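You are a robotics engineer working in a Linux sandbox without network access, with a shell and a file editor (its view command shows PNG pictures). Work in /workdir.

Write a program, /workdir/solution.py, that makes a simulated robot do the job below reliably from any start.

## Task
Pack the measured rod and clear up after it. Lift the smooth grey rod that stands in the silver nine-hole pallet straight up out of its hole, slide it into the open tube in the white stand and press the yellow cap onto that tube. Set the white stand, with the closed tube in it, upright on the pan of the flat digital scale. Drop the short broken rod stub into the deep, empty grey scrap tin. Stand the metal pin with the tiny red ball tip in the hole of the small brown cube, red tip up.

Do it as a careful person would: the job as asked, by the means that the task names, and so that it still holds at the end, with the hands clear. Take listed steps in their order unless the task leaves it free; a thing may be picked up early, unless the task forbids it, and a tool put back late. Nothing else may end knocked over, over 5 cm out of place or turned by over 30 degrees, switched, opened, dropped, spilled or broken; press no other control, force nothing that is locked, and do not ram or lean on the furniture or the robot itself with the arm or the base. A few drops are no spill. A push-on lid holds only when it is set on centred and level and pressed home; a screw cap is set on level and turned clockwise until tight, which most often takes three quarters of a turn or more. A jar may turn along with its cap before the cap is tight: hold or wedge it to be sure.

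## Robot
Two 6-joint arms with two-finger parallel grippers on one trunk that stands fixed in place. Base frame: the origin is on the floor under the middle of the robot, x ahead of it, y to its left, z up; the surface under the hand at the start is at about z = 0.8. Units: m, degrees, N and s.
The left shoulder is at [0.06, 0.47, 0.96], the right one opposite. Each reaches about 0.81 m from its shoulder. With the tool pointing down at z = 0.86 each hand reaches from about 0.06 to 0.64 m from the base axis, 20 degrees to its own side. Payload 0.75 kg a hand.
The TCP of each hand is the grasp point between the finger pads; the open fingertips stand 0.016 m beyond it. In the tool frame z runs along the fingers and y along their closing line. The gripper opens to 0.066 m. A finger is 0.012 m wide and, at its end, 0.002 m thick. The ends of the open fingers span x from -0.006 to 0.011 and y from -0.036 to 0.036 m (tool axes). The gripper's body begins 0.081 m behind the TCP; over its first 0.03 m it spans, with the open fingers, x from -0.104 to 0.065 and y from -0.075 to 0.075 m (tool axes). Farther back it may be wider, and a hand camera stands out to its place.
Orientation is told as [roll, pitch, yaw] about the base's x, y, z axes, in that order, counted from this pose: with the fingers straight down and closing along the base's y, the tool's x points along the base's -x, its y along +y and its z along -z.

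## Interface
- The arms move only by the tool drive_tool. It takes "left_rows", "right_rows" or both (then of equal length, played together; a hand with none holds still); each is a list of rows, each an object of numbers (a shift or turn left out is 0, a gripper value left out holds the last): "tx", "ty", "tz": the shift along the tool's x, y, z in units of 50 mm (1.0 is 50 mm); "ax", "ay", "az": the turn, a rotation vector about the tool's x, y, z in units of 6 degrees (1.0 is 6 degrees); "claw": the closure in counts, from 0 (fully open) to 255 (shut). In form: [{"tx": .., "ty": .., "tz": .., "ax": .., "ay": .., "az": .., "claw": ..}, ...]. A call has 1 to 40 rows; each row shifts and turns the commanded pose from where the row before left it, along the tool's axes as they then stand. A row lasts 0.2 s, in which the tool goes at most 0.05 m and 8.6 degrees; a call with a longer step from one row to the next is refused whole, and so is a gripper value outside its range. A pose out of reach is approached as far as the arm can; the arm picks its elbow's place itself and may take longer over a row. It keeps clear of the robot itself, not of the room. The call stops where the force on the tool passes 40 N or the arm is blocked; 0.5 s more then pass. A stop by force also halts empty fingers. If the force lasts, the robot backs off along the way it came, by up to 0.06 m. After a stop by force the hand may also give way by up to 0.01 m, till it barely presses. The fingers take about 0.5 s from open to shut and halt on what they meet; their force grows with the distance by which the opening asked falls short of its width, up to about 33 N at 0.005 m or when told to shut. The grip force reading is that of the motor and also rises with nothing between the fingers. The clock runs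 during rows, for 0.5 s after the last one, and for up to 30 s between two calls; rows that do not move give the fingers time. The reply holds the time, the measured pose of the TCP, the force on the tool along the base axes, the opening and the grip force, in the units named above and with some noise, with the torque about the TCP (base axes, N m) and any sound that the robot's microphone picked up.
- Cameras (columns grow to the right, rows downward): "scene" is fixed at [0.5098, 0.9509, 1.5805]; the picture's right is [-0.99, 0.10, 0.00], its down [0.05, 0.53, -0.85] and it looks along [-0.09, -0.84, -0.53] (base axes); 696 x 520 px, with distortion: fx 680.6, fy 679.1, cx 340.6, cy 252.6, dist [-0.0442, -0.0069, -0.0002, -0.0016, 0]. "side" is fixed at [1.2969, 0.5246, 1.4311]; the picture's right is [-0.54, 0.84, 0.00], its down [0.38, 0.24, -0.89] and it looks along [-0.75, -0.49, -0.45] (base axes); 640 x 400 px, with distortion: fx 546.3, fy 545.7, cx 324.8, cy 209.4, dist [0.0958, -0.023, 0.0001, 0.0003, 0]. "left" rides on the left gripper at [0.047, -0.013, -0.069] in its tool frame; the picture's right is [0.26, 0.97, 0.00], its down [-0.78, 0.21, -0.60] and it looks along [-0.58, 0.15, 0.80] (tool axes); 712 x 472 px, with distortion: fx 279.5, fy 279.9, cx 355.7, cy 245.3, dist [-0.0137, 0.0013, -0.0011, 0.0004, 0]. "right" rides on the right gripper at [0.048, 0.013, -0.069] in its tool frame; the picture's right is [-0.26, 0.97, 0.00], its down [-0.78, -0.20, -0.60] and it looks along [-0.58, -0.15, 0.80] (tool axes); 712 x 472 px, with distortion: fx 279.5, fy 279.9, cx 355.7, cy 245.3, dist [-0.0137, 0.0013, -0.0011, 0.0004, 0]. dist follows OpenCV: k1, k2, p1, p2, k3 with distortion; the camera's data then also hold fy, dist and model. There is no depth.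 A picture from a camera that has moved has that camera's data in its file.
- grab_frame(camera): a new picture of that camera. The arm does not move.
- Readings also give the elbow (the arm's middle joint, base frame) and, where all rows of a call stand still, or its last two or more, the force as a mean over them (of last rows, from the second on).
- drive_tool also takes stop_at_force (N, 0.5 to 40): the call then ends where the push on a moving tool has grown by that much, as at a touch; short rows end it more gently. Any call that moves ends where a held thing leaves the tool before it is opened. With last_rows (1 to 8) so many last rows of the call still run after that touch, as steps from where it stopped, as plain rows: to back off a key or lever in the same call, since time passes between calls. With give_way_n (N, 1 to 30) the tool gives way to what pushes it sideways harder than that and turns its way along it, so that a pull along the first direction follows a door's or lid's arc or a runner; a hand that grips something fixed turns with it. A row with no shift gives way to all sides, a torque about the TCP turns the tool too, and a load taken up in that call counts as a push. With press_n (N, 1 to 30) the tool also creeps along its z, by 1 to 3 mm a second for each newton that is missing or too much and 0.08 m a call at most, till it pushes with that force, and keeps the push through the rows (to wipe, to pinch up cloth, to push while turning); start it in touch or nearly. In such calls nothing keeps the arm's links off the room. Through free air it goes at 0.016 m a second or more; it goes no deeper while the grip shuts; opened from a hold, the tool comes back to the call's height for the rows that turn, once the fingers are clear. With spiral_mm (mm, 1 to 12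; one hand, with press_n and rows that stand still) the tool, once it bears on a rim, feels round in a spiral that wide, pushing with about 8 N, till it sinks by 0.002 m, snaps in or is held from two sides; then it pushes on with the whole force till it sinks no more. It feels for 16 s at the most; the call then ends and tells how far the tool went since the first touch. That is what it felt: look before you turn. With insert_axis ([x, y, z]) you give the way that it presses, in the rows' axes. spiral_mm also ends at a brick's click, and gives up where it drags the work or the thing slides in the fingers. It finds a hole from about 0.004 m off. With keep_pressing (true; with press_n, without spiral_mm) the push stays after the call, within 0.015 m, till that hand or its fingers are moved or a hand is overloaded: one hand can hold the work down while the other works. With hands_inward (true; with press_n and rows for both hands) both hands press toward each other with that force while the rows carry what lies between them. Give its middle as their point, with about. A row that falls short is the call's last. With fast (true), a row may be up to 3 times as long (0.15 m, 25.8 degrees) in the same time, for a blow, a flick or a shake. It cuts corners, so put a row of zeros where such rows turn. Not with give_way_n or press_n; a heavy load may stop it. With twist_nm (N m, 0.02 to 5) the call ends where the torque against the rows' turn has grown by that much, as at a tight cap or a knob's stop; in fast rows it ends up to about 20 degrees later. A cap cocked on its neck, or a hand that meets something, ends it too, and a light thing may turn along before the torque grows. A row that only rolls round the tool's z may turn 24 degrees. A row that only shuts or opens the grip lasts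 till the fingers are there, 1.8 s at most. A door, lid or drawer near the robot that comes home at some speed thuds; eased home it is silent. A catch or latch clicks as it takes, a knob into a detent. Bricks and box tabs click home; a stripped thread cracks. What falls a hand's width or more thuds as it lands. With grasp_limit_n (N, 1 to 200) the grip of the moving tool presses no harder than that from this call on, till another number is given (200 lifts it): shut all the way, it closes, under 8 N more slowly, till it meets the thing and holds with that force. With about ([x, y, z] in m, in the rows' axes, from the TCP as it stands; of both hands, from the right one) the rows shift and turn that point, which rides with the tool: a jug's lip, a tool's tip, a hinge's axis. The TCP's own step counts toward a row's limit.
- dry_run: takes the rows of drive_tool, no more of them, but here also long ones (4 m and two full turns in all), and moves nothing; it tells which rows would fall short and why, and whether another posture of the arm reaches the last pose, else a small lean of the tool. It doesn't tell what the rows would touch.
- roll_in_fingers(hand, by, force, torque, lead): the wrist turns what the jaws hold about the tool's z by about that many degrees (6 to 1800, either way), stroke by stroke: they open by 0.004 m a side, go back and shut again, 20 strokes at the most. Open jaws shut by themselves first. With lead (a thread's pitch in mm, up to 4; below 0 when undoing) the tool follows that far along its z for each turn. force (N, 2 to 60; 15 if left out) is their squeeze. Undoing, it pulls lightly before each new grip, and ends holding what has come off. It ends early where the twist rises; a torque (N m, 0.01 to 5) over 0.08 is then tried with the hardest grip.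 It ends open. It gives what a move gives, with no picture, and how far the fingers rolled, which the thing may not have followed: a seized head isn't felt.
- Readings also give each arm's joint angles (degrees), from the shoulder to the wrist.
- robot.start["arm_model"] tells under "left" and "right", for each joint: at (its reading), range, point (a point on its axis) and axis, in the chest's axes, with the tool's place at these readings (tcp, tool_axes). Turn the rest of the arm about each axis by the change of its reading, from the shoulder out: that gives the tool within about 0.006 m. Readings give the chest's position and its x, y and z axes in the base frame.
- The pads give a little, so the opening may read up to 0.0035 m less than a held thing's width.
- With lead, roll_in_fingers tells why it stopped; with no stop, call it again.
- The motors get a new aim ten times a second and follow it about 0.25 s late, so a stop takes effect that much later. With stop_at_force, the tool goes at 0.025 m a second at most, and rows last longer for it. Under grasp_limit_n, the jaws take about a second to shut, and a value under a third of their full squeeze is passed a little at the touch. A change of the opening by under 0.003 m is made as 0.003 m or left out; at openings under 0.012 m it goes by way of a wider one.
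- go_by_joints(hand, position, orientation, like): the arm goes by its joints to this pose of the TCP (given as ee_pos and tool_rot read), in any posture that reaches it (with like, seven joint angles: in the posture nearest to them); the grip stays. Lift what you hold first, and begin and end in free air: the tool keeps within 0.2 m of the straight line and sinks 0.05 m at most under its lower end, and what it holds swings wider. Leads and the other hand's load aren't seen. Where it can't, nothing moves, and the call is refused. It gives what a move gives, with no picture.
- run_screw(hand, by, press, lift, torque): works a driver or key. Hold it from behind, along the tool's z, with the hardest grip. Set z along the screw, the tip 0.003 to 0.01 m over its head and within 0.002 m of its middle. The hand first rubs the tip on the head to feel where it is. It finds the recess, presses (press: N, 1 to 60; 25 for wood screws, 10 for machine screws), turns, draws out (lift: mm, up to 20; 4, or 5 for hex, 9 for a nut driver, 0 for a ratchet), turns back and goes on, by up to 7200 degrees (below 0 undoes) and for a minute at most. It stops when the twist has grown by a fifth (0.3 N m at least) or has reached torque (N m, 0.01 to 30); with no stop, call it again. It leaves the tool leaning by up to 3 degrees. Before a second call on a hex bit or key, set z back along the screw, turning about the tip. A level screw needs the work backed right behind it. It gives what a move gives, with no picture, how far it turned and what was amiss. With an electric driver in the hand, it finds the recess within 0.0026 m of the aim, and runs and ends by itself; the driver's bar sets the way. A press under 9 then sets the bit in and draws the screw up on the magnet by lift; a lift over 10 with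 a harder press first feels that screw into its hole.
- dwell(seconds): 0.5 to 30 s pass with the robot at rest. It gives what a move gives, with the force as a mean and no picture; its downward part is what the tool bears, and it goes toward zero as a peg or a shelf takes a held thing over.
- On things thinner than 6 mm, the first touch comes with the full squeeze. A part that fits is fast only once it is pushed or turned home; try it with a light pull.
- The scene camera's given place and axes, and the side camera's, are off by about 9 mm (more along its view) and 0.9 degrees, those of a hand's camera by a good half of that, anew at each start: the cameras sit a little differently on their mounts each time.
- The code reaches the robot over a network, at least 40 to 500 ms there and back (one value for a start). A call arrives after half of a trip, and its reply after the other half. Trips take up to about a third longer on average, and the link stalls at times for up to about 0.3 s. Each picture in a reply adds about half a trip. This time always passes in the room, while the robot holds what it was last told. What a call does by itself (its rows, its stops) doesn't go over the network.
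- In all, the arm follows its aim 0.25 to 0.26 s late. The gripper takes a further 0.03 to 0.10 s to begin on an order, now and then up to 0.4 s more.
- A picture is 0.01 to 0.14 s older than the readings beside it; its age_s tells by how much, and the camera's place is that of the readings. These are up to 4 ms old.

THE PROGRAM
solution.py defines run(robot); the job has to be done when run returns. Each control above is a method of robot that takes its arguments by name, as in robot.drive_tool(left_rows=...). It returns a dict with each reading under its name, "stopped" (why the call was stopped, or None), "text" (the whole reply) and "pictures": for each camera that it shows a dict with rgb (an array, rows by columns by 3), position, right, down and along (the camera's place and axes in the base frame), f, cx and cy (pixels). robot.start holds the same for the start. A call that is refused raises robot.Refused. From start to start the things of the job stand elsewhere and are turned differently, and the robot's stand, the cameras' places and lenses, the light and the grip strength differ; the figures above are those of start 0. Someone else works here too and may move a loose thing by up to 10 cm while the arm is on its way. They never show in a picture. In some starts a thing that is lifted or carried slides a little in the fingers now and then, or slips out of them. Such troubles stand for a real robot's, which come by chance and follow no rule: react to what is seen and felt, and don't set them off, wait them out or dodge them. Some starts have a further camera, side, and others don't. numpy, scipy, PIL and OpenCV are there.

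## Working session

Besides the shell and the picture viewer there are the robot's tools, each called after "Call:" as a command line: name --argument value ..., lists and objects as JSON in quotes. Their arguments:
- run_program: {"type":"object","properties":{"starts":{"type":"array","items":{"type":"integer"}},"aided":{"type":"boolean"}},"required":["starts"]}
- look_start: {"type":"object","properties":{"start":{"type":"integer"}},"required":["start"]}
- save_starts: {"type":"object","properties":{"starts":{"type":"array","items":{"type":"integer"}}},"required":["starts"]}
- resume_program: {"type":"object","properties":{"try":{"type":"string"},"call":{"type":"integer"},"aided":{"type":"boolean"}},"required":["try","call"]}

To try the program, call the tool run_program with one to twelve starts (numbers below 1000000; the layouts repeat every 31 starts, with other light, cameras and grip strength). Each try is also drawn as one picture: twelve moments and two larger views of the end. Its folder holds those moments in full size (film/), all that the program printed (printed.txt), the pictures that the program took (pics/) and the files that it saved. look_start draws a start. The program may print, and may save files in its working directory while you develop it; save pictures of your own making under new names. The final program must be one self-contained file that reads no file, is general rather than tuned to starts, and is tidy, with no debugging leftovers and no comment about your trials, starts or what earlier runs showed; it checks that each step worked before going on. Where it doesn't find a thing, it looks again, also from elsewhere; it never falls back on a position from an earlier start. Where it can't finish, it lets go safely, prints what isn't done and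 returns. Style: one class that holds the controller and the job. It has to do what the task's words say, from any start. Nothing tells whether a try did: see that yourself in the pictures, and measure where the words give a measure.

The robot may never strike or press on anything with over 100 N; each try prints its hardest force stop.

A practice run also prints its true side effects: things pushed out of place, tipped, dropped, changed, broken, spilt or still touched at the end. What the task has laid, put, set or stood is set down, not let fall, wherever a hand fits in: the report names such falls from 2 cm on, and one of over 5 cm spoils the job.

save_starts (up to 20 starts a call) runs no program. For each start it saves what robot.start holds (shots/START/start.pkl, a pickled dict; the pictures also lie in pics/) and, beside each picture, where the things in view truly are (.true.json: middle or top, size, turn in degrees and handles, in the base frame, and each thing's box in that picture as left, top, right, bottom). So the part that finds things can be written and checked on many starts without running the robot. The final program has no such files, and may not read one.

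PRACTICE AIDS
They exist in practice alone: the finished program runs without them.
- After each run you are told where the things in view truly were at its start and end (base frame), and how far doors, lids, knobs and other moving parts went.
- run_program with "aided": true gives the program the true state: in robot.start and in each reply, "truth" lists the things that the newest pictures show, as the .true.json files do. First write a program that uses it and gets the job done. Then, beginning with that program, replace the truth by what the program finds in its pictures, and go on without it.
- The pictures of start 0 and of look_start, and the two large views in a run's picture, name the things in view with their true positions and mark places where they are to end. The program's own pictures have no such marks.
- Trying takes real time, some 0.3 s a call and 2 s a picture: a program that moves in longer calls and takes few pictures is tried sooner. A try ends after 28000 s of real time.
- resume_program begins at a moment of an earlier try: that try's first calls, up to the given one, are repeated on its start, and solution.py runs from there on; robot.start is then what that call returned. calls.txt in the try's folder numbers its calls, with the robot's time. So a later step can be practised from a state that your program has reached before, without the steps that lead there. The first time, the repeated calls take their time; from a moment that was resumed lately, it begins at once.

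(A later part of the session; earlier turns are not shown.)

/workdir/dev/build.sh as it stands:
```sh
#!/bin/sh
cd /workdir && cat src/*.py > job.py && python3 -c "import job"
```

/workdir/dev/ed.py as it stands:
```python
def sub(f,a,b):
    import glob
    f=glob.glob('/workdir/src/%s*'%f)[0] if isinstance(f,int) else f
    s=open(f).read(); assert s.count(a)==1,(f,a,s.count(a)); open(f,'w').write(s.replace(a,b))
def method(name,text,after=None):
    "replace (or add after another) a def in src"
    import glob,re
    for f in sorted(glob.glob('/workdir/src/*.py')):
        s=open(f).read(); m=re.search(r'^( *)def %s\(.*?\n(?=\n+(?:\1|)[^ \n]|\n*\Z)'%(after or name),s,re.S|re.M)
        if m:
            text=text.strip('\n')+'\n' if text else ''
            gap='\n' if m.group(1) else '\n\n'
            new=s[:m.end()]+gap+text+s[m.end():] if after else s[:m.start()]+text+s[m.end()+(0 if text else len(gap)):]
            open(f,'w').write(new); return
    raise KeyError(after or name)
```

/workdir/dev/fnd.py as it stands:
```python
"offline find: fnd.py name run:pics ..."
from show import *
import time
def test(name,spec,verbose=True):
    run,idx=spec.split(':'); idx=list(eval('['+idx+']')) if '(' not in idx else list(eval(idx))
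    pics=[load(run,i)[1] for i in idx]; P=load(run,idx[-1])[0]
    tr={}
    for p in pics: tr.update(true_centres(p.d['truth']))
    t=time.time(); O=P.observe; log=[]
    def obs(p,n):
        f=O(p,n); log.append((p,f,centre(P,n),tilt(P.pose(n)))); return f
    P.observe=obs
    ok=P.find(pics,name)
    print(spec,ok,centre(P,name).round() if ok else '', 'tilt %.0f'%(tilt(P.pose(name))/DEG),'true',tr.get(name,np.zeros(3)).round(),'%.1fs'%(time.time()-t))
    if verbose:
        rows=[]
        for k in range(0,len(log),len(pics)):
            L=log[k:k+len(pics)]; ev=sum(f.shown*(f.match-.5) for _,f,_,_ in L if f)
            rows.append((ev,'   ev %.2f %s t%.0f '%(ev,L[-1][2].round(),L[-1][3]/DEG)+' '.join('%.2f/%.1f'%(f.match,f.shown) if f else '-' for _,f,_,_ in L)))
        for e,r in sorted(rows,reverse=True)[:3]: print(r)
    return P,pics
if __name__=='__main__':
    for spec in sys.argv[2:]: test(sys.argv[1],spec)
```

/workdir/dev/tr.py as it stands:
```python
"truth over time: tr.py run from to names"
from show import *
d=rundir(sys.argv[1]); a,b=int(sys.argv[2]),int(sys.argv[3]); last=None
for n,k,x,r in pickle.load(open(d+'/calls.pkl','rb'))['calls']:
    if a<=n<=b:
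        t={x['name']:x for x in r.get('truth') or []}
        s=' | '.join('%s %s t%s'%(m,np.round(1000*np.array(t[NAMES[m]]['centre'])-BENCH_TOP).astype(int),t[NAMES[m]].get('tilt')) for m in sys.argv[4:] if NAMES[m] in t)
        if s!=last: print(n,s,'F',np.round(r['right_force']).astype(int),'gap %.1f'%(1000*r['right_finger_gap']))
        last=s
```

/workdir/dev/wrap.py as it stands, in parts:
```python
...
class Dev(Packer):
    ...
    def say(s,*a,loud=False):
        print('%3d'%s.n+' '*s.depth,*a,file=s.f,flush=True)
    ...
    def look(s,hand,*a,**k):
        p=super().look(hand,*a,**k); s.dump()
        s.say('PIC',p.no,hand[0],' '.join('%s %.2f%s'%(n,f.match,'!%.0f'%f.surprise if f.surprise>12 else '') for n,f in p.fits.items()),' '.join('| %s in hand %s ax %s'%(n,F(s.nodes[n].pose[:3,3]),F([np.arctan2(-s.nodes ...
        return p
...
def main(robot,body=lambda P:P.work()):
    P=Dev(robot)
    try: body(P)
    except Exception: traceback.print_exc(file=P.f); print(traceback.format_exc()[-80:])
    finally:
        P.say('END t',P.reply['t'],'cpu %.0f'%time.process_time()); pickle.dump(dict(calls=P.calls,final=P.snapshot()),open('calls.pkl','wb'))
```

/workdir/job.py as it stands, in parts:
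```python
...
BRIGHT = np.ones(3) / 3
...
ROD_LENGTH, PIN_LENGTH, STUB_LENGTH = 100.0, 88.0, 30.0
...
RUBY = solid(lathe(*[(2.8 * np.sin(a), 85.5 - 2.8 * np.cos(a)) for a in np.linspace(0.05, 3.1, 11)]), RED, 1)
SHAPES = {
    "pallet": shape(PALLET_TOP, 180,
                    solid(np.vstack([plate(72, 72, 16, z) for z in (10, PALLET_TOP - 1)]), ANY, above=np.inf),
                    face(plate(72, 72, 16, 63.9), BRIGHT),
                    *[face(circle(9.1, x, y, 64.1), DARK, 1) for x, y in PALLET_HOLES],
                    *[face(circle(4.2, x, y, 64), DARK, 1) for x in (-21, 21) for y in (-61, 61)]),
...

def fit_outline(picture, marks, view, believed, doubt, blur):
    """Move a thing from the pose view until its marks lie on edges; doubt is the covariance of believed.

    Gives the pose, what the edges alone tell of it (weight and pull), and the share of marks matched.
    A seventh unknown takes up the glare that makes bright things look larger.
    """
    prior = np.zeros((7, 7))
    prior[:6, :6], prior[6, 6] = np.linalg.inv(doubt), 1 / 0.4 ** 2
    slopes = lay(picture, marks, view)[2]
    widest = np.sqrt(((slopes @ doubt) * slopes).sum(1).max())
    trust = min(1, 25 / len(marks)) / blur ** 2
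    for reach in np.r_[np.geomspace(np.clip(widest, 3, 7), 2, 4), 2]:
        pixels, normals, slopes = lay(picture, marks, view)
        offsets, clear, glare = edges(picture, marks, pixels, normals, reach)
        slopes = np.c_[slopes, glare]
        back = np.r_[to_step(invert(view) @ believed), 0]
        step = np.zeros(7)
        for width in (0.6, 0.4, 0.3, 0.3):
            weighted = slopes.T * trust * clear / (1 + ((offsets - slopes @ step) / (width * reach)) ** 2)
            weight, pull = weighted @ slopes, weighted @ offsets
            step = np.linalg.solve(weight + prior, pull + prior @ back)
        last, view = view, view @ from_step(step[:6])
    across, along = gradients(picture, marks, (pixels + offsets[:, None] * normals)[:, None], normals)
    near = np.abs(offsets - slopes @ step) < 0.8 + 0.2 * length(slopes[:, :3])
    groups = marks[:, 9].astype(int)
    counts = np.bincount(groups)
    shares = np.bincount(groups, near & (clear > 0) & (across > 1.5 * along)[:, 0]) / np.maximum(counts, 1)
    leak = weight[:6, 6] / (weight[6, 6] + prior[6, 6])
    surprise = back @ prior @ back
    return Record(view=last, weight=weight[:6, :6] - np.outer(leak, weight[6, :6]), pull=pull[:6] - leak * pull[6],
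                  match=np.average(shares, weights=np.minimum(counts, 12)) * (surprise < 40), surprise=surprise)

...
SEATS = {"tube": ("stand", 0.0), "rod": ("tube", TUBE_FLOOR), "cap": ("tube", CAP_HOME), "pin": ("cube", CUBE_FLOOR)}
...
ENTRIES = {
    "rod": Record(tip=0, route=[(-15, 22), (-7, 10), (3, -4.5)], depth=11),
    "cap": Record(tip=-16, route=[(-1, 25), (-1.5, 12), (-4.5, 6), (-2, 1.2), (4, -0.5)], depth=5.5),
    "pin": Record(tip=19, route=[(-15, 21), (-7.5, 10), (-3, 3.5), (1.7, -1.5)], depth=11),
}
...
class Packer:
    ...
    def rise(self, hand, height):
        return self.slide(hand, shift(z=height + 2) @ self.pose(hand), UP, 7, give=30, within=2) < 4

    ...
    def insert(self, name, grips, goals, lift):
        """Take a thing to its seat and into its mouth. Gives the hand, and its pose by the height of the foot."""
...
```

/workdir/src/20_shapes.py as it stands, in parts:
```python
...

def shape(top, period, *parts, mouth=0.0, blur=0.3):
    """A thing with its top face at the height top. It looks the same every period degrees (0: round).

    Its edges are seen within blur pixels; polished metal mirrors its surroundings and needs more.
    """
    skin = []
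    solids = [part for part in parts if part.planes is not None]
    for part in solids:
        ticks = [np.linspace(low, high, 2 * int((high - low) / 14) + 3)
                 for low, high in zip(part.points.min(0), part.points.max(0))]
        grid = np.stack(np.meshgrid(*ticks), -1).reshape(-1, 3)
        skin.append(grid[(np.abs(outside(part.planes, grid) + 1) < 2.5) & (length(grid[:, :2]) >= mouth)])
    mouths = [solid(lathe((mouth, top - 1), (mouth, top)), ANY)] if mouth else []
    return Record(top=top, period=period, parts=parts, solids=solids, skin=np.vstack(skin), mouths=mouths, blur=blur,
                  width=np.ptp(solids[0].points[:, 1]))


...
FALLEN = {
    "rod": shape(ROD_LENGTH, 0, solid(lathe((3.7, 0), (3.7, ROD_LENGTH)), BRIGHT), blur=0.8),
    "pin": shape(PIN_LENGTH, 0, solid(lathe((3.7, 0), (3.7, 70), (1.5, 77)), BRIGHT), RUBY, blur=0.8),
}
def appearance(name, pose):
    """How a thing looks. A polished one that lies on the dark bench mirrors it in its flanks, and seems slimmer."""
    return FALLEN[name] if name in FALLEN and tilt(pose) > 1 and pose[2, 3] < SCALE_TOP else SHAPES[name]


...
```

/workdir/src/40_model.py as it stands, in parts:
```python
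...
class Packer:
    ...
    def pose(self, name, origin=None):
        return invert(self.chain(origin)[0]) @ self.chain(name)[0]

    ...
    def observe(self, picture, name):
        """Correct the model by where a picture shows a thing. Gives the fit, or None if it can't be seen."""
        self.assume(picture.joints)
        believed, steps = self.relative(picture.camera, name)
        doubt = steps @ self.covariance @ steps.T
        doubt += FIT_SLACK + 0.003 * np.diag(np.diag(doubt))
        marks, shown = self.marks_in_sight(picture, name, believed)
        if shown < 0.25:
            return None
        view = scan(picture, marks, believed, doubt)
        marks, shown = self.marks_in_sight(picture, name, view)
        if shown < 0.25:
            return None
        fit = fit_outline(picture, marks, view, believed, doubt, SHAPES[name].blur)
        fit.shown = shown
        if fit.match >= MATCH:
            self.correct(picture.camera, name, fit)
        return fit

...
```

View /workdir/dev/m0.png

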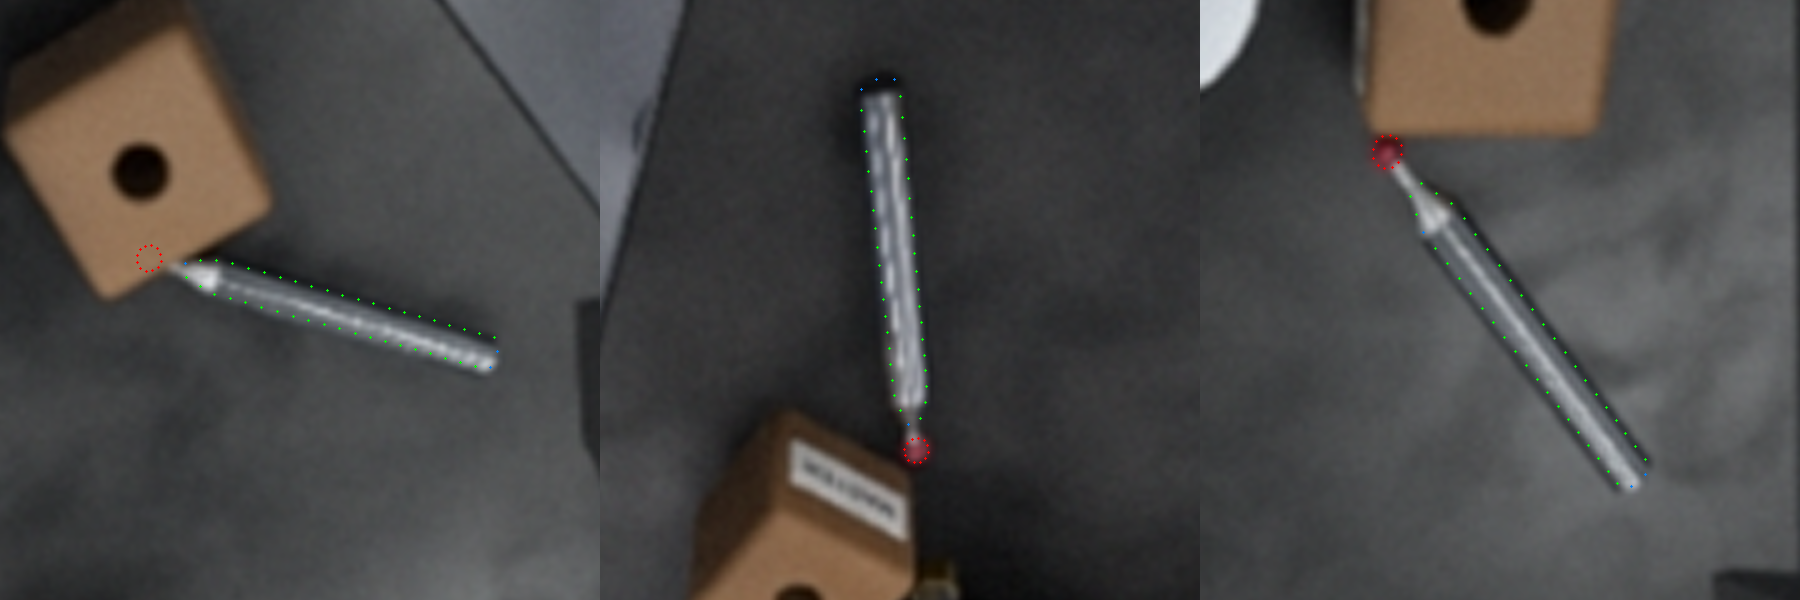

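```bash
cd /workdir/dev && ./py - <<'E'
from ed import *
sub(20,"def shape(top, period, *parts, mouth=0.0, blur=0.3):","def shape(top, period, *parts, mouth=0.0, blur=0.3, slack=0.2):")
sub(20,"Its edges are seen within blur pixels; polished","Its edges are seen within blur pixels and slack mm; polished")
sub(20,"""mouths=mouths, blur=blur,
                  width""","""mouths=mouths,
                  blur=blur, slack=slack, width""")
sub(20,"(3.7, ROD_LENGTH)), BRIGHT), blur=0.8)","(3.7, ROD_LENGTH)), BRIGHT), blur=0.8, slack=0.8)")
sub(20,"BRIGHT), RUBY, blur=0.8)","BRIGHT), RUBY, blur=0.8, slack=0.8)")
sub(30,"def fit_outline(picture, marks, view, believed, doubt, blur):","def fit_outline(picture, thing, marks, view, believed, doubt):")
sub(30,"/ blur ** 2","/ thing.blur ** 2")
sub(30,"0.8 + 0.2 * length","0.8 + thing.slack * length")
sub(40,"fit_outline(picture, marks, view, believed, doubt, SHAPES[name].blur)","fit_outline(picture, appearance(name, self.pose(name)), marks, view, believed, doubt)")
E
./build.sh; ./py fnd.py rod "18_0:range(37,49)" | head -3;  ./py fnd.py pin "18_9:range(73,85)" | head -3
cat > ../solution.py <<'E'
import sys; sys.path.insert(0,'/workdir/dev')
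from wrap import *
E=Dev.enter; left={}
def enter(s,hand,name,aim):
    while True:
        ok=E(s,hand,name,aim); s.say('TRIAL',name,ok); left[name]=left.get(name,3)-1
        if left[name]<=0: return ok
        if ok:
            s.rise(hand,ENTRIES[name].route[0][1]+SHAPES[SEATS[name][0]].top-s.pose(name)[2,3]); s.look(hand,SEATS[name][0],name)
Dev.enter=enter
def run(robot): main(robot)
E
```

```text
18_0:range(37,49) True [ 517. -132.    5.] tilt 90 true [ 514. -125.    5.] 4.5s
   ev 1.64 [ 517. -132.    5.] t90 0.84/1.0 0.72/0.4 - 0.88/1.0 - 0.79/0.6 - 0.72/1.0 0.62/1.0 0.80/1.0 - -
   ev 0.68 [ 544. -126.    5.] t90 0.70/0.8 - - 0.66/0.9 - 0.63/0.7 - 0.59/0.8 0.51/0.8 0.77/0.8 - -
18_9:range(73,85) True [ 363. -112.    5.] tilt 90 true [ 370. -115.    5.] 4.2s
   ev 1.97 [ 363. -112.    5.] t90 0.61/0.6 0.88/1.0 0.75/0.9 1.00/0.4 0.89/0.5 - 0.70/0.5 0.87/0.3 0.83/1.0 - 0.69/1.0 0.68/1.0
   ev -0.87 [ 522. -108.    5.] t90 0.29/1.0 - 0.28/1.0 0.46/0.7 0.59/0.5 0.62/0.4 - 0.00/1.0 - - - -
```

Call:
run_program --starts '[7,24,8,10,12,14,16,17]' --aided true

```text
start 7: the program ran to its end; ended at 794 s after 491 calls; force stops 0; side effects: none; picture: runs/019_start7/film.png
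truly, at the start (base frame, m): carbide rod blank middle [0.569, -0.217, 0.894], turned -180.0 degrees; yellow cap packing tube top [0.6, -0.091, 0.809], turned -180.0 degrees; packing tube middle [0.6, -0.091, 0.85], turned -180.0 degrees; tube stand middle [0.6, -0.091, 0.82], turned -180.0 degrees; flat digital scale pan top [0.638, 0.059, 0.818], turned -90.0 degrees; broken rod stub middle [0.509, -0.059, 0.815], turned -53.0 degrees; carbide scrap tin middle [0.427, 0.215, 0.838], turned -166.0 degrees; ruby tipped master pin middle [0.505, -0.221, 0.869], turned -180.0 degrees; master pin stand bore top [0.42, -0.141, 0.808], turned -180.0 degrees; master pin stand middle [0.42, -0.141, 0.82], turned -180.0 degrees; aluminium rod pallet middle [0.532, -0.259, 0.833], turned -180.0 degrees; tube cap middle [0.47, -0.071, 0.814], turned -180.0 degrees; flat digital scale tare button middle [0.534, 0.004, 0.819], slid to -0.0 (shut 0.0, open 0.002); oil felt tin middle [0.43, 0.339, 0.808], turned -180.0 degrees; flat digital scale middle [0.62, 0.059, 0.809], turned -90.0 degrees
truly, at the end (base frame, m): carbide rod blank middle [0.617, 0.037, 0.878], turned -139.0 degrees; yellow cap packing tube top [0.617, 0.036, 0.827], turned -138.0 degrees; packing tube middle [0.617, 0.036, 0.868], turned -138.0 degrees; tube stand middle [0.617, 0.037, 0.838], turned -135.0 degrees; flat digital scale pan top [0.638, 0.059, 0.818], turned -90.0 degrees; broken rod stub middle [0.437, 0.208, 0.81], turned 86.0 degrees; carbide scrap tin middle [0.428, 0.215, 0.838], turned -166.0 degrees; ruby tipped master pin middle [0.426, -0.145, 0.852], turned 49.0 degrees; master pin stand bore top [0.425, -0.145, 0.808], turned 177.0 degrees; felt oiling block middle [0.44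, 0.459, 0.812], turned -165.0 degrees; oil felt tin middle [0.43, 0.339, 0.808], turned -180.0 degrees; rubber stamp middle [0.45, 0.55, 0.839], turned -100.0 degrees; aluminium rod pallet middle [0.532, -0.259, 0.833], turned 180.0 degrees; machine hatch door middle [0.44, -0.645, 1.366], slid to 0.0 (shut 0.0, open 0.37); chuck jaw middle [0.4, -0.807, 1.145], slid to -0.0 (shut 0.0, open 0.003); master pin stand middle [0.425, -0.145, 0.82], turned 177.0 degrees
truly, parts that move: flat digital scale tare button slides from 0 (shut) to 2 (open) mm: -0 at the start, -0 to -0 on the way, -0 at the end; ink pad lid turns from 0 (shut) to 180 (open) degrees: 180 at the start, 180 to 180 on the way, 180 at the end; machine hatch door slides from 0 (shut) to 370 (open) mm: 0 at the start, 0 to 0 on the way, 0 at the end; chuck jaw slides from 0 (shut) to 3 (open) mm: -0 at the start, -0 to -0 on the way, -0 at the end
Not done: []

start 24: the program ran to its end; ended at 886 s after 479 calls; force stops 0; side effects: none; picture: runs/019_start24/film.png
truly, at the start (base frame, m): carbide rod blank middle [0.519, -0.23, 0.894], turned 180.0 degrees; yellow cap packing tube top [0.55, -0.103, 0.809], turned 180.0 degrees; packing tube middle [0.55, -0.103, 0.85], turned 180.0 degrees; tube stand middle [0.55, -0.103, 0.82], turned 180.0 degrees; flat digital scale pan top [0.588, 0.047, 0.818], turned -90.0 degrees; broken rod stub middle [0.423, 0.043, 0.815], turned 96.0 degrees; carbide scrap tin middle [0.386, 0.127, 0.838], turned 86.0 degrees; ruby tipped master pin middle [0.455, -0.235, 0.869], turned 180.0 degrees; master pin stand bore top [0.37, -0.153, 0.808], turned 180.0 degrees; tube cap middle [0.42, -0.083, 0.814], turned 180.0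 degrees; flat digital scale tare button middle [0.484, -0.008, 0.819], slid to -0.0 (shut 0.0, open 0.002); master pin stand middle [0.37, -0.153, 0.82], turned 180.0 degrees; aluminium rod pallet middle [0.482, -0.272, 0.833], turned 180.0 degrees; flat digital scale middle [0.57, 0.047, 0.809], turned -90.0 degrees; oil felt tin middle [0.38, 0.327, 0.808], turned 180.0 degrees
truly, at the end (base frame, m): carbide rod blank middle [0.579, 0.027, 0.878], turned -163.0 degrees; yellow cap packing tube top [0.579, 0.027, 0.827], turned -159.0 degrees; packing tube middle [0.579, 0.027, 0.868], turned -159.0 degrees; tube stand middle [0.58, 0.027, 0.838], turned -135.0 degrees; flat digital scale pan top [0.588, 0.047, 0.818], turned -90.0 degrees; broken rod stub middle [0.382, 0.127, 0.819], turned 64.0 degrees; carbide scrap tin middle [0.386, 0.127, 0.838], turned 86.0 degrees; ruby tipped master pin middle [0.369, -0.157, 0.852], turned 19.0 degrees; master pin stand bore top [0.37, -0.157, 0.808], turned -180.0 degrees; felt oiling block middle [0.39, 0.447, 0.812], turned -165.0 degrees; rubber stamp middle [0.4, 0.55, 0.839], turned -100.0 degrees; oil felt tin middle [0.38, 0.327, 0.808], turned 180.0 degrees; aluminium rod pallet middle [0.482, -0.272, 0.833], turned 180.0 degrees; machine hatch door middle [0.39, -0.646, 1.366], slid to 0.0 (shut 0.0, open 0.37); chuck jaw middle [0.35, -0.807, 1.145], slid to -0.0 (shut 0.0, open 0.003); bench brush middle [0.617, 0.497, 0.822], turned -160.0 degrees
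truly, parts that move: flat digital scale tare button slides from 0 (shut) to 2 (open) mm: -0 at the start, -0 to -0 on the way, -0 at the end; ink pad lid turns from 0 (shut) to 180 (open) degrees: 180 at the start, 180 to 180 on the way, 180 at the end; machine hatch door slides from 0 (shut) to 370 (open) mm: 0 at the start, 0 to 0 on the way, 0 at the end; chuck jaw slides from 0 (shut) to 3 (open) mm: -0 at the start, -0 to -0 on the way, -0 at the end; measuring spindle turns from 0 (shut) to 360 (open) degrees: 0 at the start, 0 to 0 on the way, 0 at the end
Not done: []

start 8: the program ran to its end; ended at 1064 s after 627 calls; force stops 4, the hardest at 40 N; side effects: none; picture: runs/019_start8/film.png
truly, at the start (base frame, m): carbide rod blank middle [0.519, -0.315, 0.894], turned 180.0 degrees; yellow cap packing tube top [0.55, -0.188, 0.809], turned 180.0 degrees; packing tube middle [0.55, -0.188, 0.85], turned 180.0 degrees; tube stand middle [0.55, -0.188, 0.82], turned 180.0 degrees; flat digital scale pan top [0.588, -0.038, 0.818], turned -90.0 degrees; broken rod stub middle [0.418, -0.015, 0.815], turned -21.0 degrees; carbide scrap tin middle [0.5, 0.135, 0.838], turned 163.0 degrees; ruby tipped master pin middle [0.455, -0.32, 0.869], turned 180.0 degrees; master pin stand bore top [0.37, -0.238, 0.808], turned 180.0 degrees; flat digital scale tare button middle [0.484, -0.093, 0.819], slid to -0.0 (shut 0.0, open 0.002); tube cap middle [0.42, -0.168, 0.814], turned 180.0 degrees; oil felt tin middle [0.38, 0.242, 0.808], turned 180.0 degrees; master pin stand middle [0.37, -0.238, 0.82], turned 180.0 degrees; aluminium rod pallet middle [0.482, -0.357, 0.833], turned 180.0 degrees; flat digital scale middle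 [0.57, -0.038, 0.809], turned -90.0 degrees; machine hatch door middle [0.39, -0.646, 1.366], slid to 0.0 (shut 0.0, open 0.37)
truly, at the end (base frame, m): carbide rod blank middle [0.441, -0.172, 0.86], turned 154.0 degrees; yellow cap packing tube top [0.441, -0.171, 0.809], turned 165.0 degrees; packing tube middle [0.441, -0.171, 0.85], turned 165.0 degrees; tube stand middle [0.441, -0.171, 0.82], turned 151.0 degrees; flat digital scale pan top [0.588, -0.038, 0.818], turned -90.0 degrees; broken rod stub middle [0.481, 0.134, 0.81], turned 89.0 degrees; carbide scrap tin middle [0.499, 0.135, 0.838], turned 163.0 degrees; ruby tipped master pin middle [0.388, -0.39, 0.805], turned 165.0 degrees; master pin stand bore top [0.37, -0.238, 0.808], turned 180.0 degrees; aluminium rod pallet middle [0.482, -0.357, 0.833], turned 180.0 degrees; master pin stand middle [0.37, -0.238, 0.82], turned 180.0 degrees; tube cap middle [0.441, -0.171, 0.901], turned -151.0 degrees; oil felt tin middle [0.38, 0.242, 0.808], turned 180.0 degrees; machine hatch door middle [0.39, -0.646, 1.366], slid to 0.0 (shut 0.0, open 0.37); measuring spindle middle [0.35, -0.82, 1.124], turned to 0.0 degrees (shut 0.0, open 360.0)
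truly, parts that move: flat digital scale tare button slides from 0 (shut) to 2 (open) mm: -0 at the start, -0 to -0 on the way, -0 at the end; machine hatch door slides from 0 (shut) to 370 (open) mm: 0 at the start, 0 to 0 on the way, 0 at the end; ink pad lid turns from 0 (shut) to 180 (open) degrees: 180 at the start, 180 to 180 on the way, 180 at the end; measuring spindle turns from 0 (shut) to 360 (open) degrees: 0 at the start, 0 to 0 on the way, 0 at the end
Setback: the scale has been moved
Setback: the scale has been moved
Setback: the scale has been moved
Setback: the scale has been moved
Setback: the scale has been moved
Setback: the scale has been moved
Setback: the scale has been moved
Setback: the scale has been moved
Setback: the pin has been moved
Setback: no hand can take the pin to its place
Setback: no hand can take the pin to its place
Setback: no hand can take the pin to its place
Setback: no hand can take the pin to its place
Setback: no hand can take the pin to its place
Setback: no hand can take the pin to its place
Setback: no hand can take the pin to its place
Not done: ['stand', 'pin']

start 10: the program ran to its end; ended at 1235 s after 635 calls; force stops 0; side effects: tube tipped; tube was pushed out of place; picture: runs/019_start10/film.png
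truly, at the start (base frame, m): carbide rod blank middle [0.519, -0.309, 0.894], turned -180.0 degrees; yellow cap packing tube top [0.55, -0.183, 0.809], turned -180.0 degrees; packing tube middle [0.55, -0.183, 0.85], turned -180.0 degrees; tube stand middle [0.55, -0.183, 0.82], turned -180.0 degrees; flat digital scale pan top [0.588, -0.033, 0.818], turned -90.0 degrees; broken rod stub middle [0.405, -0.046, 0.815], turned -161.0 degrees; carbide scrap tin middle [0.392, 0.099, 0.838], turned 71.0 degrees; ruby tipped master pin middle [0.455, -0.313, 0.869], turned -180.0 degrees; master pin stand bore top [0.37, -0.233, 0.808], turned -180.0 degrees; aluminium rod pallet middle [0.482, -0.351, 0.833], turned -180.0 degrees; master pin stand middle [0.37, -0.233, 0.82], turned -180.0 degrees; tube cap middle [0.42, -0.163, 0.814], turned -180.0 degrees; flat digital scale tare button middle [0.484, -0.088, 0.819], slid to -0.0 (shut 0.0, open 0.002); oil felt tin middle [0.38, 0.247, 0.808], turned -180.0 degrees; flat digital scale middle [0.57, -0.033, 0.809], turned -90.0 degrees; machine hatch door middle [0.39, -0.645, 1.366], slid to 0.0 (shut 0.0, open 0.37)
truly, at the end (base frame, m): carbide rod blank middle [0.534, -0.064, 0.866], turned 122.0 degrees; yellow cap packing tube top [0.578, -0.037, 0.867], turned 122.0 degrees; packing tube middle [0.543, -0.058, 0.867], turned 122.0 degrees; tube stand middle [0.578, -0.043, 0.838], turned -150.0 degrees; flat digital scale pan top [0.588, -0.033, 0.818], turned -90.0 degrees; broken rod stub middle [0.402, 0.099, 0.81], turned -94.0 degrees; carbide scrap tin middle [0.392, 0.099, 0.838], turned 71.0 degrees; ruby tipped master pin middle [0.368, -0.245, 0.852], turned 2.0 degrees; master pin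 stand bore top [0.368, -0.245, 0.808], turned 177.0 degrees; felt oiling block middle [0.39, 0.367, 0.812], turned -165.0 degrees; rubber stamp middle [0.4, 0.55, 0.839], turned -100.0 degrees; aluminium rod pallet middle [0.482, -0.351, 0.833], turned 180.0 degrees; oil felt tin middle [0.38, 0.247, 0.808], turned -180.0 degrees; master pin stand middle [0.368, -0.245, 0.82], turned 177.0 degrees; machine hatch door middle [0.39, -0.645, 1.366], slid to 0.0 (shut 0.0, open 0.37); chuck jaw middle [0.35, -0.807, 1.145], slid to -0.0 (shut 0.0, open 0.003)
truly, parts that move: flat digital scale tare button slides from 0 (shut) to 2 (open) mm: -0 at the start, -0 to -0 on the way, -0 at the end; machine hatch door slides from 0 (shut) to 370 (open) mm: 0 at the start, 0 to 0 on the way, 0 at the end; ink pad lid turns from 0 (shut) to 180 (open) degrees: 180 at the start, 180 to 180 on the way, 180 at the end; chuck jaw slides from 0 (shut) to 3 (open) mm: -0 at the start, -0 to -0 on the way, -0 at the end; measuring spindle turns from 0 (shut) to 360 (open) degrees: 0 at the start, 0 to 0 on the way, 0 at the end
Setback: the stand slipped out of the fingers
Setback: the stand slipped out of the fingers
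Setback: the stand was not found
Setback: the stand was not found
Setback: the stand was not found
Setback: the stand was not found
Setback: the stand was not found
Not done: ['rod', 'cap', 'stand']

start 12: the program ran to its end; ended at 685 s after 440 calls; force stops 0; side effects: none; picture: runs/019_start12/film.png
truly, at the start (base frame, m): carbide rod blank middle [0.512, -0.326, 0.894], turned -180.0 degrees; yellow cap packing tube top [0.542, -0.2, 0.809], turned -180.0 degrees; packing tube middle [0.542, -0.2, 0.85], turned -180.0 degrees; tube stand middle [0.542, -0.2, 0.82], turned -180.0 degrees; flat digital scale pan top [0.58, -0.05, 0.818], turned -90.0 degrees; broken rod stub middle [0.351, -0.003, 0.815], turned -59.0 degrees; carbide scrap tin middle [0.435, 0.101, 0.838], turned 171.0 degrees; ruby tipped master pin middle [0.448, -0.33, 0.869], turned -180.0 degrees; master pin stand bore top [0.362, -0.25, 0.808], turned -180.0 degrees; aluminium rod pallet middle [0.475, -0.368, 0.833], turned -180.0 degrees; master pin stand middle [0.362, -0.25, 0.82], turned -180.0 degrees; tube cap middle [0.412, -0.18, 0.814], turned -180.0 degrees; flat digital scale tare button middle [0.476, -0.105, 0.819], slid to -0.0 (shut 0.0, open 0.002); oil felt tin middle [0.372, 0.23, 0.808], turned -180.0 degrees; flat digital scale middle [0.562, -0.05, 0.809], turned -90.0 degrees; steel setting block middle [0.732, -0.182, 0.811], turned -180.0 degrees
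truly, at the end (base frame, m): carbide rod blank middle [0.574, -0.061, 0.878], turned -117.0 degrees; yellow cap packing tube top [0.573, -0.061, 0.827], turned -150.0 degrees; packing tube middle [0.573, -0.061, 0.868], turned -150.0 degrees; tube stand middle [0.573, -0.06, 0.838], turned -165.0 degrees; flat digital scale pan top [0.58, -0.05, 0.818], turned -90.0 degrees; broken rod stub middle [0.417, 0.094, 0.81], turned -84.0 degrees; carbide scrap tin middle [0.433, 0.101, 0.838], turned 171.0 degrees; ruby tipped master pin middle [0.365, -0.26, 0.852], turned 20.0 degrees; master pin stand bore top [0.365, -0.26, 0.808], turned -180.0 degrees; rubber stamp middle [0.35, 0.5, 0.839], turned -100.0 degrees; felt oiling block middle [0.382, 0.35, 0.812], turned -165.0 degrees; aluminium rod pallet middle [0.475, -0.368, 0.833], turned -180.0 degrees; master pin stand middle [0.365, -0.26, 0.82], turned -180.0 degrees; oil felt tin middle [0.372, 0.23, 0.808], turned -180.0 degrees; bench brush middle [0.567, 0.447, 0.822], turned -160.0 degrees; machine hatch door middle [0.34, -0.695, 1.366], slid to 0.0 (shut 0.0, open 0.37)
truly, parts that move: flat digital scale tare button slides from 0 (shut) to 2 (open) mm: -0 at the start, -0 to -0 on the way, -0 at the end; ink pad lid turns from 0 (shut) to 180 (open) degrees: 180 at the start, 180 to 180 on the way, 180 at the end; machine hatch door slides from 0 (shut) to 370 (open) mm: 0 at the start, 0 to 0 on the way, 0 at the end
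Not done: []

start 14: the program ran to its end; ended at 1101 s after 664 calls; force stops 0; side effects: none; picture: runs/019_start14/film.png
truly, at the start (base frame, m): carbide rod blank middle [0.519, -0.336, 0.894], turned 180.0 degrees; yellow cap packing tube top [0.55, -0.21, 0.809], turned 180.0 degrees; packing tube middle [0.55, -0.21, 0.85], turned 180.0 degrees; tube stand middle [0.55, -0.21, 0.82], turned 180.0 degrees; flat digital scale pan top [0.588, -0.06, 0.818], turned -90.0 degrees; broken rod stub middle [0.428, -0.021, 0.815], turned -109.0 degrees; carbide scrap tin middle [0.391, 0.081, 0.838], turned 163.0 degrees; ruby tipped master pin middle [0.455, -0.341, 0.869], turned 180.0 degrees; master pin stand bore top [0.37, -0.26, 0.808], turned 180.0 degrees; flat digital scale tare button middle [0.484, -0.115, 0.819], slid to -0.0 (shut 0.0, open 0.002); tube cap middle [0.42, -0.19, 0.814], turned 180.0 degrees; oil felt tin middle [0.38, 0.22, 0.808], turned 180.0 degrees; master pin stand middle [0.37, -0.26, 0.82], turned 180.0 degrees; aluminium rod pallet middle [0.482, -0.378, 0.833], turned 180.0 degrees; flat digital scale middle [0.57, -0.06, 0.809], turned -90.0 degrees; machine hatch door middle [0.39, -0.646, 1.366], slid to 0.0 (shut 0.0, open 0.37)
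truly, at the end (base frame, m): carbide rod blank middle [0.44, -0.194, 0.86], turned 151.0 degrees; yellow cap packing tube top [0.439, -0.193, 0.809], turned 143.0 degrees; packing tube middle [0.439, -0.193, 0.85], turned 143.0 degrees; tube stand middle [0.438, -0.194, 0.82], turned 149.0 degrees; flat digital scale pan top [0.588, -0.06, 0.818], turned -90.0 degrees; broken rod stub middle [0.455, 0.098, 0.819], turned -125.0 degrees; carbide scrap tin middle [0.46, 0.098, 0.838], turned 166.0 degrees; ruby tipped master pin middle [0.372, -0.26, 0.852], turned 22.0 degrees; master pin stand bore top [0.372, -0.26, 0.808], turned 178.0 degrees; felt oiling block middle [0.39, 0.34, 0.812], turned -165.0 degrees; aluminium rod pallet middle [0.482, -0.378, 0.833], turned 180.0 degrees; master pin stand middle [0.372, -0.26, 0.82], turned 178.0 degrees; tube cap middle [0.439, -0.194, 0.901], turned -124.0 degrees; oil felt tin middle [0.38, 0.22, 0.808], turned 180.0 degrees; machine hatch door middle [0.39, -0.646, 1.366], slid to 0.0 (shut 0.0, open 0.37); chuck jaw middle [0.35, -0.807, 1.145], slid to -0.0 (shut 0.0, open 0.003)
truly, parts that move: flat digital scale tare button slides from 0 (shut) to 2 (open) mm: -0 at the start, -0 to -0 on the way, -0 at the end; machine hatch door slides from 0 (shut) to 370 (open) mm: 0 at the start, 0 to 0 on the way, 0 at the end; ink pad lid turns from 0 (shut) to 180 (open) degrees: 180 at the start, 180 to 180 on the way, 180 at the end; chuck jaw slides from 0 (shut) to 3 (open) mm: -0 at the start, -0 to -0 on the way, -0 at the end
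Setback: the scale has been moved
Setback: the scale has been moved
Setback: the scale has been moved
Setback: the scale has been moved
Setback: the scale has been moved
Setback: the scale has been moved
Setback: the tin has been moved
Setback: the tin is out of reach
Setback: the tin is out of reach
Not done: ['stand']

start 16: the program ran to its end; ended at 759 s after 306 calls; force stops 0; side effects: none; picture: runs/019_start16/film.png
truly, at the start (base frame, m): carbide rod blank middle [0.519, -0.342, 0.894], turned -180.0 degrees; yellow cap packing tube top [0.55, -0.216, 0.809], turned -180.0 degrees; packing tube middle [0.55, -0.216, 0.85], turned -180.0 degrees; tube stand middle [0.55, -0.216, 0.82], turned -180.0 degrees; flat digital scale pan top [0.588, -0.066, 0.818], turned -90.0 degrees; broken rod stub middle [0.4, -0.02, 0.815], turned -151.0 degrees; carbide scrap tin middle [0.396, 0.09, 0.838], turned -85.0 degrees; ruby tipped master pin middle [0.455, -0.346, 0.869], turned -180.0 degrees; master pin stand bore top [0.37, -0.266, 0.808], turned -180.0 degrees; rubber stamp middle [0.4, 0.55, 0.839], turned -100.0 degrees; felt oiling block middle [0.39, 0.334, 0.812], turned -165.0 degrees; bench brush middle [0.617, 0.497, 0.822], turned -160.0 degrees; ink pad lid middle [0.415, 0.677, 0.803], turned to 180.0 degrees (shut 0.0, open 180.0); machine hatch door middle [0.39, -0.645, 1.366], slid to 0.0 (shut 0.0, open 0.37); aluminium rod pallet middle [0.482, -0.384, 0.833], turned -180.0 degrees; oil felt tin middle [0.38, 0.214, 0.808], turned -180.0 degrees
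truly, at the end (base frame, m): carbide rod blank middle [0.563, -0.389, 0.843], turned 31.0 degrees; yellow cap packing tube top [0.55, -0.216, 0.809], turned -180.0 degrees; packing tube middle [0.55, -0.216, 0.85], turned -180.0 degrees; tube stand middle [0.55, -0.216, 0.82], turned -180.0 degrees; flat digital scale pan top [0.588, -0.066, 0.818], turned -90.0 degrees; broken rod stub middle [0.397, 0.08, 0.81], turned -177.0 degrees; carbide scrap tin middle [0.396, 0.09, 0.838], turned -85.0 degrees; ruby tipped master pin middle [0.372, -0.283, 0.852], turned 24.0 degrees; master pin stand bore top [0.372, -0.282, 0.808], turned -180.0 degrees; rubber stamp middle [0.4, 0.55, 0.839], turned -100.0 degrees; felt oiling block middle [0.39, 0.334, 0.812], turned -165.0 degrees; aluminium rod pallet middle [0.482, -0.384, 0.833], turned -180.0 degrees; master pin stand middle [0.372, -0.282, 0.82], turned -180.0 degrees; oil felt tin middle [0.38, 0.214, 0.808], turned -180.0 degrees; tube cap middle [0.42, -0.196, 0.814], turned -180.0 degrees; machine hatch door middle [0.39, -0.645, 1.366], slid to 0.0 (shut 0.0, open 0.37)
truly, parts that move: ink pad lid turns from 0 (shut) to 180 (open) degrees: 180 at the start, 180 to 180 on the way, 180 at the end; machine hatch door slides from 0 (shut) to 370 (open) mm: 0 at the start, 0 to 0 on the way, 0 at the end; flat digital scale tare button slides from 0 (shut) to 2 (open) mm: -0 at the start, -0 to -0 on the way, -0 at the end; measuring spindle turns from 0 (shut) to 360 (open) degrees: 0 at the start, 0 to 0 on the way, 0 at the end
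Setback: the rod slipped out of the fingers
Setback: the rod was not found
Setback: the rod was not found
Setback: the rod was not found
Setback: the rod was not found
Setback: the rod was not found
Setback: the rod was not found
Setback: the rod was not found
Not done: ['rod', 'cap', 'stand']

start 17: the program ran to its end; ended at 734 s after 488 calls; force stops 0; side effects: none; picture: runs/019_start17/film.png
truly, at the start (base frame, m): carbide rod blank middle [0.469, -0.327, 0.894], turned 180.0 degrees; yellow cap packing tube top [0.5, -0.2, 0.809], turned 180.0 degrees; packing tube middle [0.5, -0.2, 0.85], turned 180.0 degrees; tube stand middle [0.5, -0.2, 0.82], turned 180.0 degrees; flat digital scale pan top [0.538, -0.05, 0.818], turned -90.0 degrees; broken rod stub middle [0.383, -0.069, 0.815], turned 26.0 degrees; carbide scrap tin middle [0.34, 0.081, 0.838], turned -163.0 degrees; ruby tipped master pin middle [0.405, -0.332, 0.869], turned 180.0 degrees; master pin stand bore top [0.32, -0.25, 0.808], turned 180.0 degrees; flat digital scale tare button middle [0.434, -0.105, 0.819], slid to -0.0 (shut 0.0, open 0.002); tube cap middle [0.37, -0.18, 0.814], turned 180.0 degrees; oil felt tin middle [0.33, 0.23, 0.808], turned 180.0 degrees; flat digital scale middle [0.52, -0.05, 0.809], turned -90.0 degrees; master pin stand middle [0.32, -0.25, 0.82], turned 180.0 degrees; aluminium rod pallet middle [0.432, -0.369, 0.833], turned 180.0 degrees; machine hatch door middle [0.34, -0.646, 1.366], slid to 0.0 (shut 0.0, open 0.37)
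truly, at the end (base frame, m): carbide rod blank middle [0.543, -0.059, 0.878], turned 165.0 degrees; yellow cap packing tube top [0.542, -0.059, 0.827], turned 176.0 degrees; packing tube middle [0.542, -0.059, 0.868], turned 176.0 degrees; tube stand middle [0.542, -0.059, 0.838], turned -165.0 degrees; flat digital scale pan top [0.538, -0.05, 0.818], turned -90.0 degrees; broken rod stub middle [0.346, 0.103, 0.819], turned 78.0 degrees; carbide scrap tin middle [0.34, 0.081, 0.838], turned -163.0 degrees; ruby tipped master pin middle [0.318, -0.259, 0.852], turned -16.0 degrees; master pin stand bore top [0.318, -0.259, 0.808], turned 179.0 degrees; aluminium rod pallet middle [0.432, -0.369, 0.833], turned 180.0 degrees; felt oiling block middle [0.34, 0.35, 0.812], turned -165.0 degrees; rubber stamp middle [0.35, 0.55, 0.839], turned -100.0 degrees; master pin stand middle [0.318, -0.259, 0.82], turned 179.0 degrees; oil felt tin middle [0.33, 0.23, 0.808], turned 180.0 degrees; bench brush middle [0.567, 0.497, 0.822], turned -160.0 degrees; machine hatch door middle [0.34, -0.646, 1.366], slid to 0.0 (shut 0.0, open 0.37)
truly, parts that move: flat digital scale tare button slides from 0 (shut) to 2 (open) mm: -0 at the start, -0 to -0 on the way, -0 at the end; machine hatch door slides from 0 (shut) to 370 (open) mm: 0 at the start, 0 to 0 on the way, 0 at the end; ink pad lid turns from 0 (shut) to 180 (open) degrees: 180 at the start, 180 to 180 on the way, 180 at the end
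Not done: []
```

```bash
cd /workdir/dev; cat > trials <<'E'
#!/bin/bash
for d in /workdir/runs/$1_*; do echo -n "${d##*_}: "; grep "TRIAL\|SETBACK" $d/log.txt | awk '{ if($2=="TRIAL"){ if($3!=l) printf " %s@%s:",$3,$1; l=$3; printf ($4=="True"?"+":"-")} else {m=""; for(i=3;i<=NF;i++) m=m" "$i; if(m!=pm) printf " [%s%s]",$1,m; pm=m} } END{print ""}'; done
E
chmod +x trials; ./trials 019; ./py troubles.py 019
```

```text
start10:  rod@103:-++ cap@226:-++ [311 the stand slipped out of the fingers] [434 the stand was not found] pin@560:+++
start12:  rod@83:+-+ cap@199:+++ pin@371:+++
start14:  rod@84:+++ cap@196:+++ [283 the scale has been moved] [500 the tin has been moved] [500 the tin is out of reach] pin@591:+++
start16:  [59 the rod slipped out of the fingers] [109 the rod was not found] pin@236:+++
start17:  rod@86:+-+ cap@212:---+ pin@418:+++
start24:  rod@89:+-+ cap@219:-++ pin@407:+++
start7:  rod@98:+++ cap@231:--+ pin@421:+++
start8:  rod@99:-++ cap@217:-++ [300 the scale has been moved] [626 the pin has been moved] [626 no hand can take the pin to its place]
019_start10 311 t538 LEFT-TOOL z83; 347 t617 LEFT-TOOL z82
019_start14 479 t801 carbide scrap tin moved [69 17  0] near 106
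019_start16 59 t164 LEFT-TOOL z205
019_start8 301 t460 force r [45 62 52] z60; 411 t648 force r [43 65 45] z60; 523 t837 force r [46 60 47] z65; 524 t839 force r [46 59 51] z67; 609 t1003 ruby tipped master pin moved [-19 -31 -64] near 83
```

```bash
cd /workdir/dev && W=170 ./lg 19_10 300 349 | grep -v "relax\|^[0-9]* [<>] \(steer\|slide\)" | awk '$1<=312 || $1>=341'; ./py tr.py 19_10 300 352 stand tube | cut -c1-120
```

```text
300 PIC 48 r cap 0.67 tube 0.89 stand 0.95 
301 . r 1 [530.5 -172.4 37.4] lag [-5.1 -0.7 -5.6] gap 60.1 Fz 5 miss [-1.2 -0.3 -7.4] rot [0.1 -0.5 0.3] 
302 . r 2 [529.6 -173.4 33.7] lag [-4.5 -0.4 -4.9] gap 60.1 Fz 6 miss [0.2 -0.1 -3.7] rot [0.0 -0.4 0.4] 
303 . r 2 [529.6 -173.0 31.1] lag [-4.4 -0.8 -5.3] gap 60.1 Fz 7 miss [-0.1 -0.4 -1.1] rot [0.1 -0.4 0.5] 
304 . r 1 [529.6 -173.4 29.5] lag [-4.3 -0.6 -4.6] gap 60.1 Fz 5 miss [0.1 -0.1 0.4] rot [0.1 -0.5 0.5] 
305 . r 0 [529.6 -173.6 29.3] lag [-4.3 -0.4 -4.4] gap 40.0 Fz 5 
306 PIC 49 r stand 0.91 tube 0.92 | stand in hand [2.7 0.2 33.6] ax [34.4 -0.1]
307 . r 1 [528.7 -174.0 29.4] lag [1.3 3.6 21.6] gap 40.0 Fz -11 miss [1.0 -0.2 10.0] rot [-0.2 -0.2 0.2] 
308 . r 4 [527.1 -175.3 30.2] lag [3.4 5.2 27.8] gap 40.0 Fz -14 miss [3.1 -0.3 9.2] rot [-0.5 -0.8 0.1] 
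309 . r 4 [527.3 -174.3 34.6] lag [4.5 5.4 30.4] gap 40.0 Fz -14 miss [2.3 -0.9 4.8] rot [-0.7 -1.2 0.3] 
310 . r 3 [528.4 -173.2 38.5] lag [4.8 4.8 30.4] gap 40.0 Fz -14 miss [0.8 -1.1 0.9] rot [-0.6 -1.2 0.4] 
310 < pick right cpu 1.8
310 JOINTS pick stand [ 40 34 90 -41 35 68]
311 STOPPED stopped in row 5 (right hand): the held thing left the tool; the commanded pose is now the measured one
311 SETBACK the stand slipped out of the fingers
311 > weigh_stand
311 > search stand
312 . r 17 [454.2 -211.0 231.2] lag [0.5 1.0 5.8] gap 65.5 Fz -1 
341 . r 0 [525.2 -165.4 29.5] lag [-2.2 3.5 -11.7] gap 40.0 Fz 8 
342 PIC 61 r stand 0.17 tube 0.20 | stand in hand [3.4 -0.0 33.4] ax [35.2 -0.0]
343 . r 1 [524.8 -165.8 30.3] lag [3.0 7.7 13.4] gap 40.0 Fz -9 miss [0.6 0.0 9.2] rot [-0.2 -0.3 0.1] 
344 . r 4 [523.5 -166.3 31.0] lag [4.4 8.6 19.6] gap 40.0 Fz -11 miss [2.0 -0.4 8.5] rot [-0.7 -0.8 0.3] 
345 . r 4 [522.1 -167.0 32.7] lag [6.8 9.8 24.7] gap 40.0 Fz -15 miss [3.5 -0.9 6.8] rot [-0.9 -1.2 0.4] 
346 . r 3 [524.2 -164.7 37.9] lag [6.4 8.6 24.9] gap 40.0 Fz -14 miss [0.4 -1.2 1.6] rot [-0.9 -1.4 0.5] 
346 < pick right cpu 2.6
346 JOINTS pick stand [ 41 35 90 -42 35 69]
347 STOPPED stopped in row 5 (right hand): the held thing left the tool; the commanded pose is now the measured one
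347 SETBACK the stand slipped out of the fingers
347 > weigh_stand
347 > search stand
348 . r 17 [441.8 -203.6 239.7] lag [1.4 -0.3 -2.3] gap 65.5 Fz 1 
349 PIC 62 r pallet 0.91 scale 1.00 tin 0.81 
301 stand [ 552 -181   20] t0 | tube [ 552 -181   50] t0 F [3 2 5] gap 60.1
307 stand [ 552 -182   20] t0 | tube [ 552 -182   50] t0 F [ 12   9 -11] gap 40.0
308 stand [ 550 -183   21] t1 | tube [ 550 -183   51] t1 F [  5   3 -14] gap 40.0
309 stand [ 550 -182   25] t1 | tube [ 551 -182   55] t1 F [  0   0 -14] gap 40.0
310 stand [ 551 -181   29] t1 | tube [ 552 -181   59] t1 F [  3   1 -14] gap 40.0
311 stand [ 552 -170   20] t0 | tube [ 552 -170   50] t2 F [14 13  0] gap 16.6
312 stand [ 548 -173   20] t0 | tube [ 510 -174   49] t90 F [10  9 -1] gap 65.5
343 stand [ 547 -174   20] t0 | tube [ 510 -174   49] t90 F [-3 -5 -9] gap 40.0
344 stand [ 546 -174   21] t1 | tube [ 508 -174   50] t89 F [  1   1 -11] gap 40.0
345 stand [ 544 -175   23] t1 | tube [ 507 -175   52] t89 F [  3   2 -15] gap 40.0
346 stand [ 546 -173   28] t2 | tube [ 509 -172   57] t89 F [  1   0 -14] gap 40.0
347 stand [ 544 -170   20] t0 | tube [ 506 -169   49] t90 F [12 11 -5] gap 0.0
```

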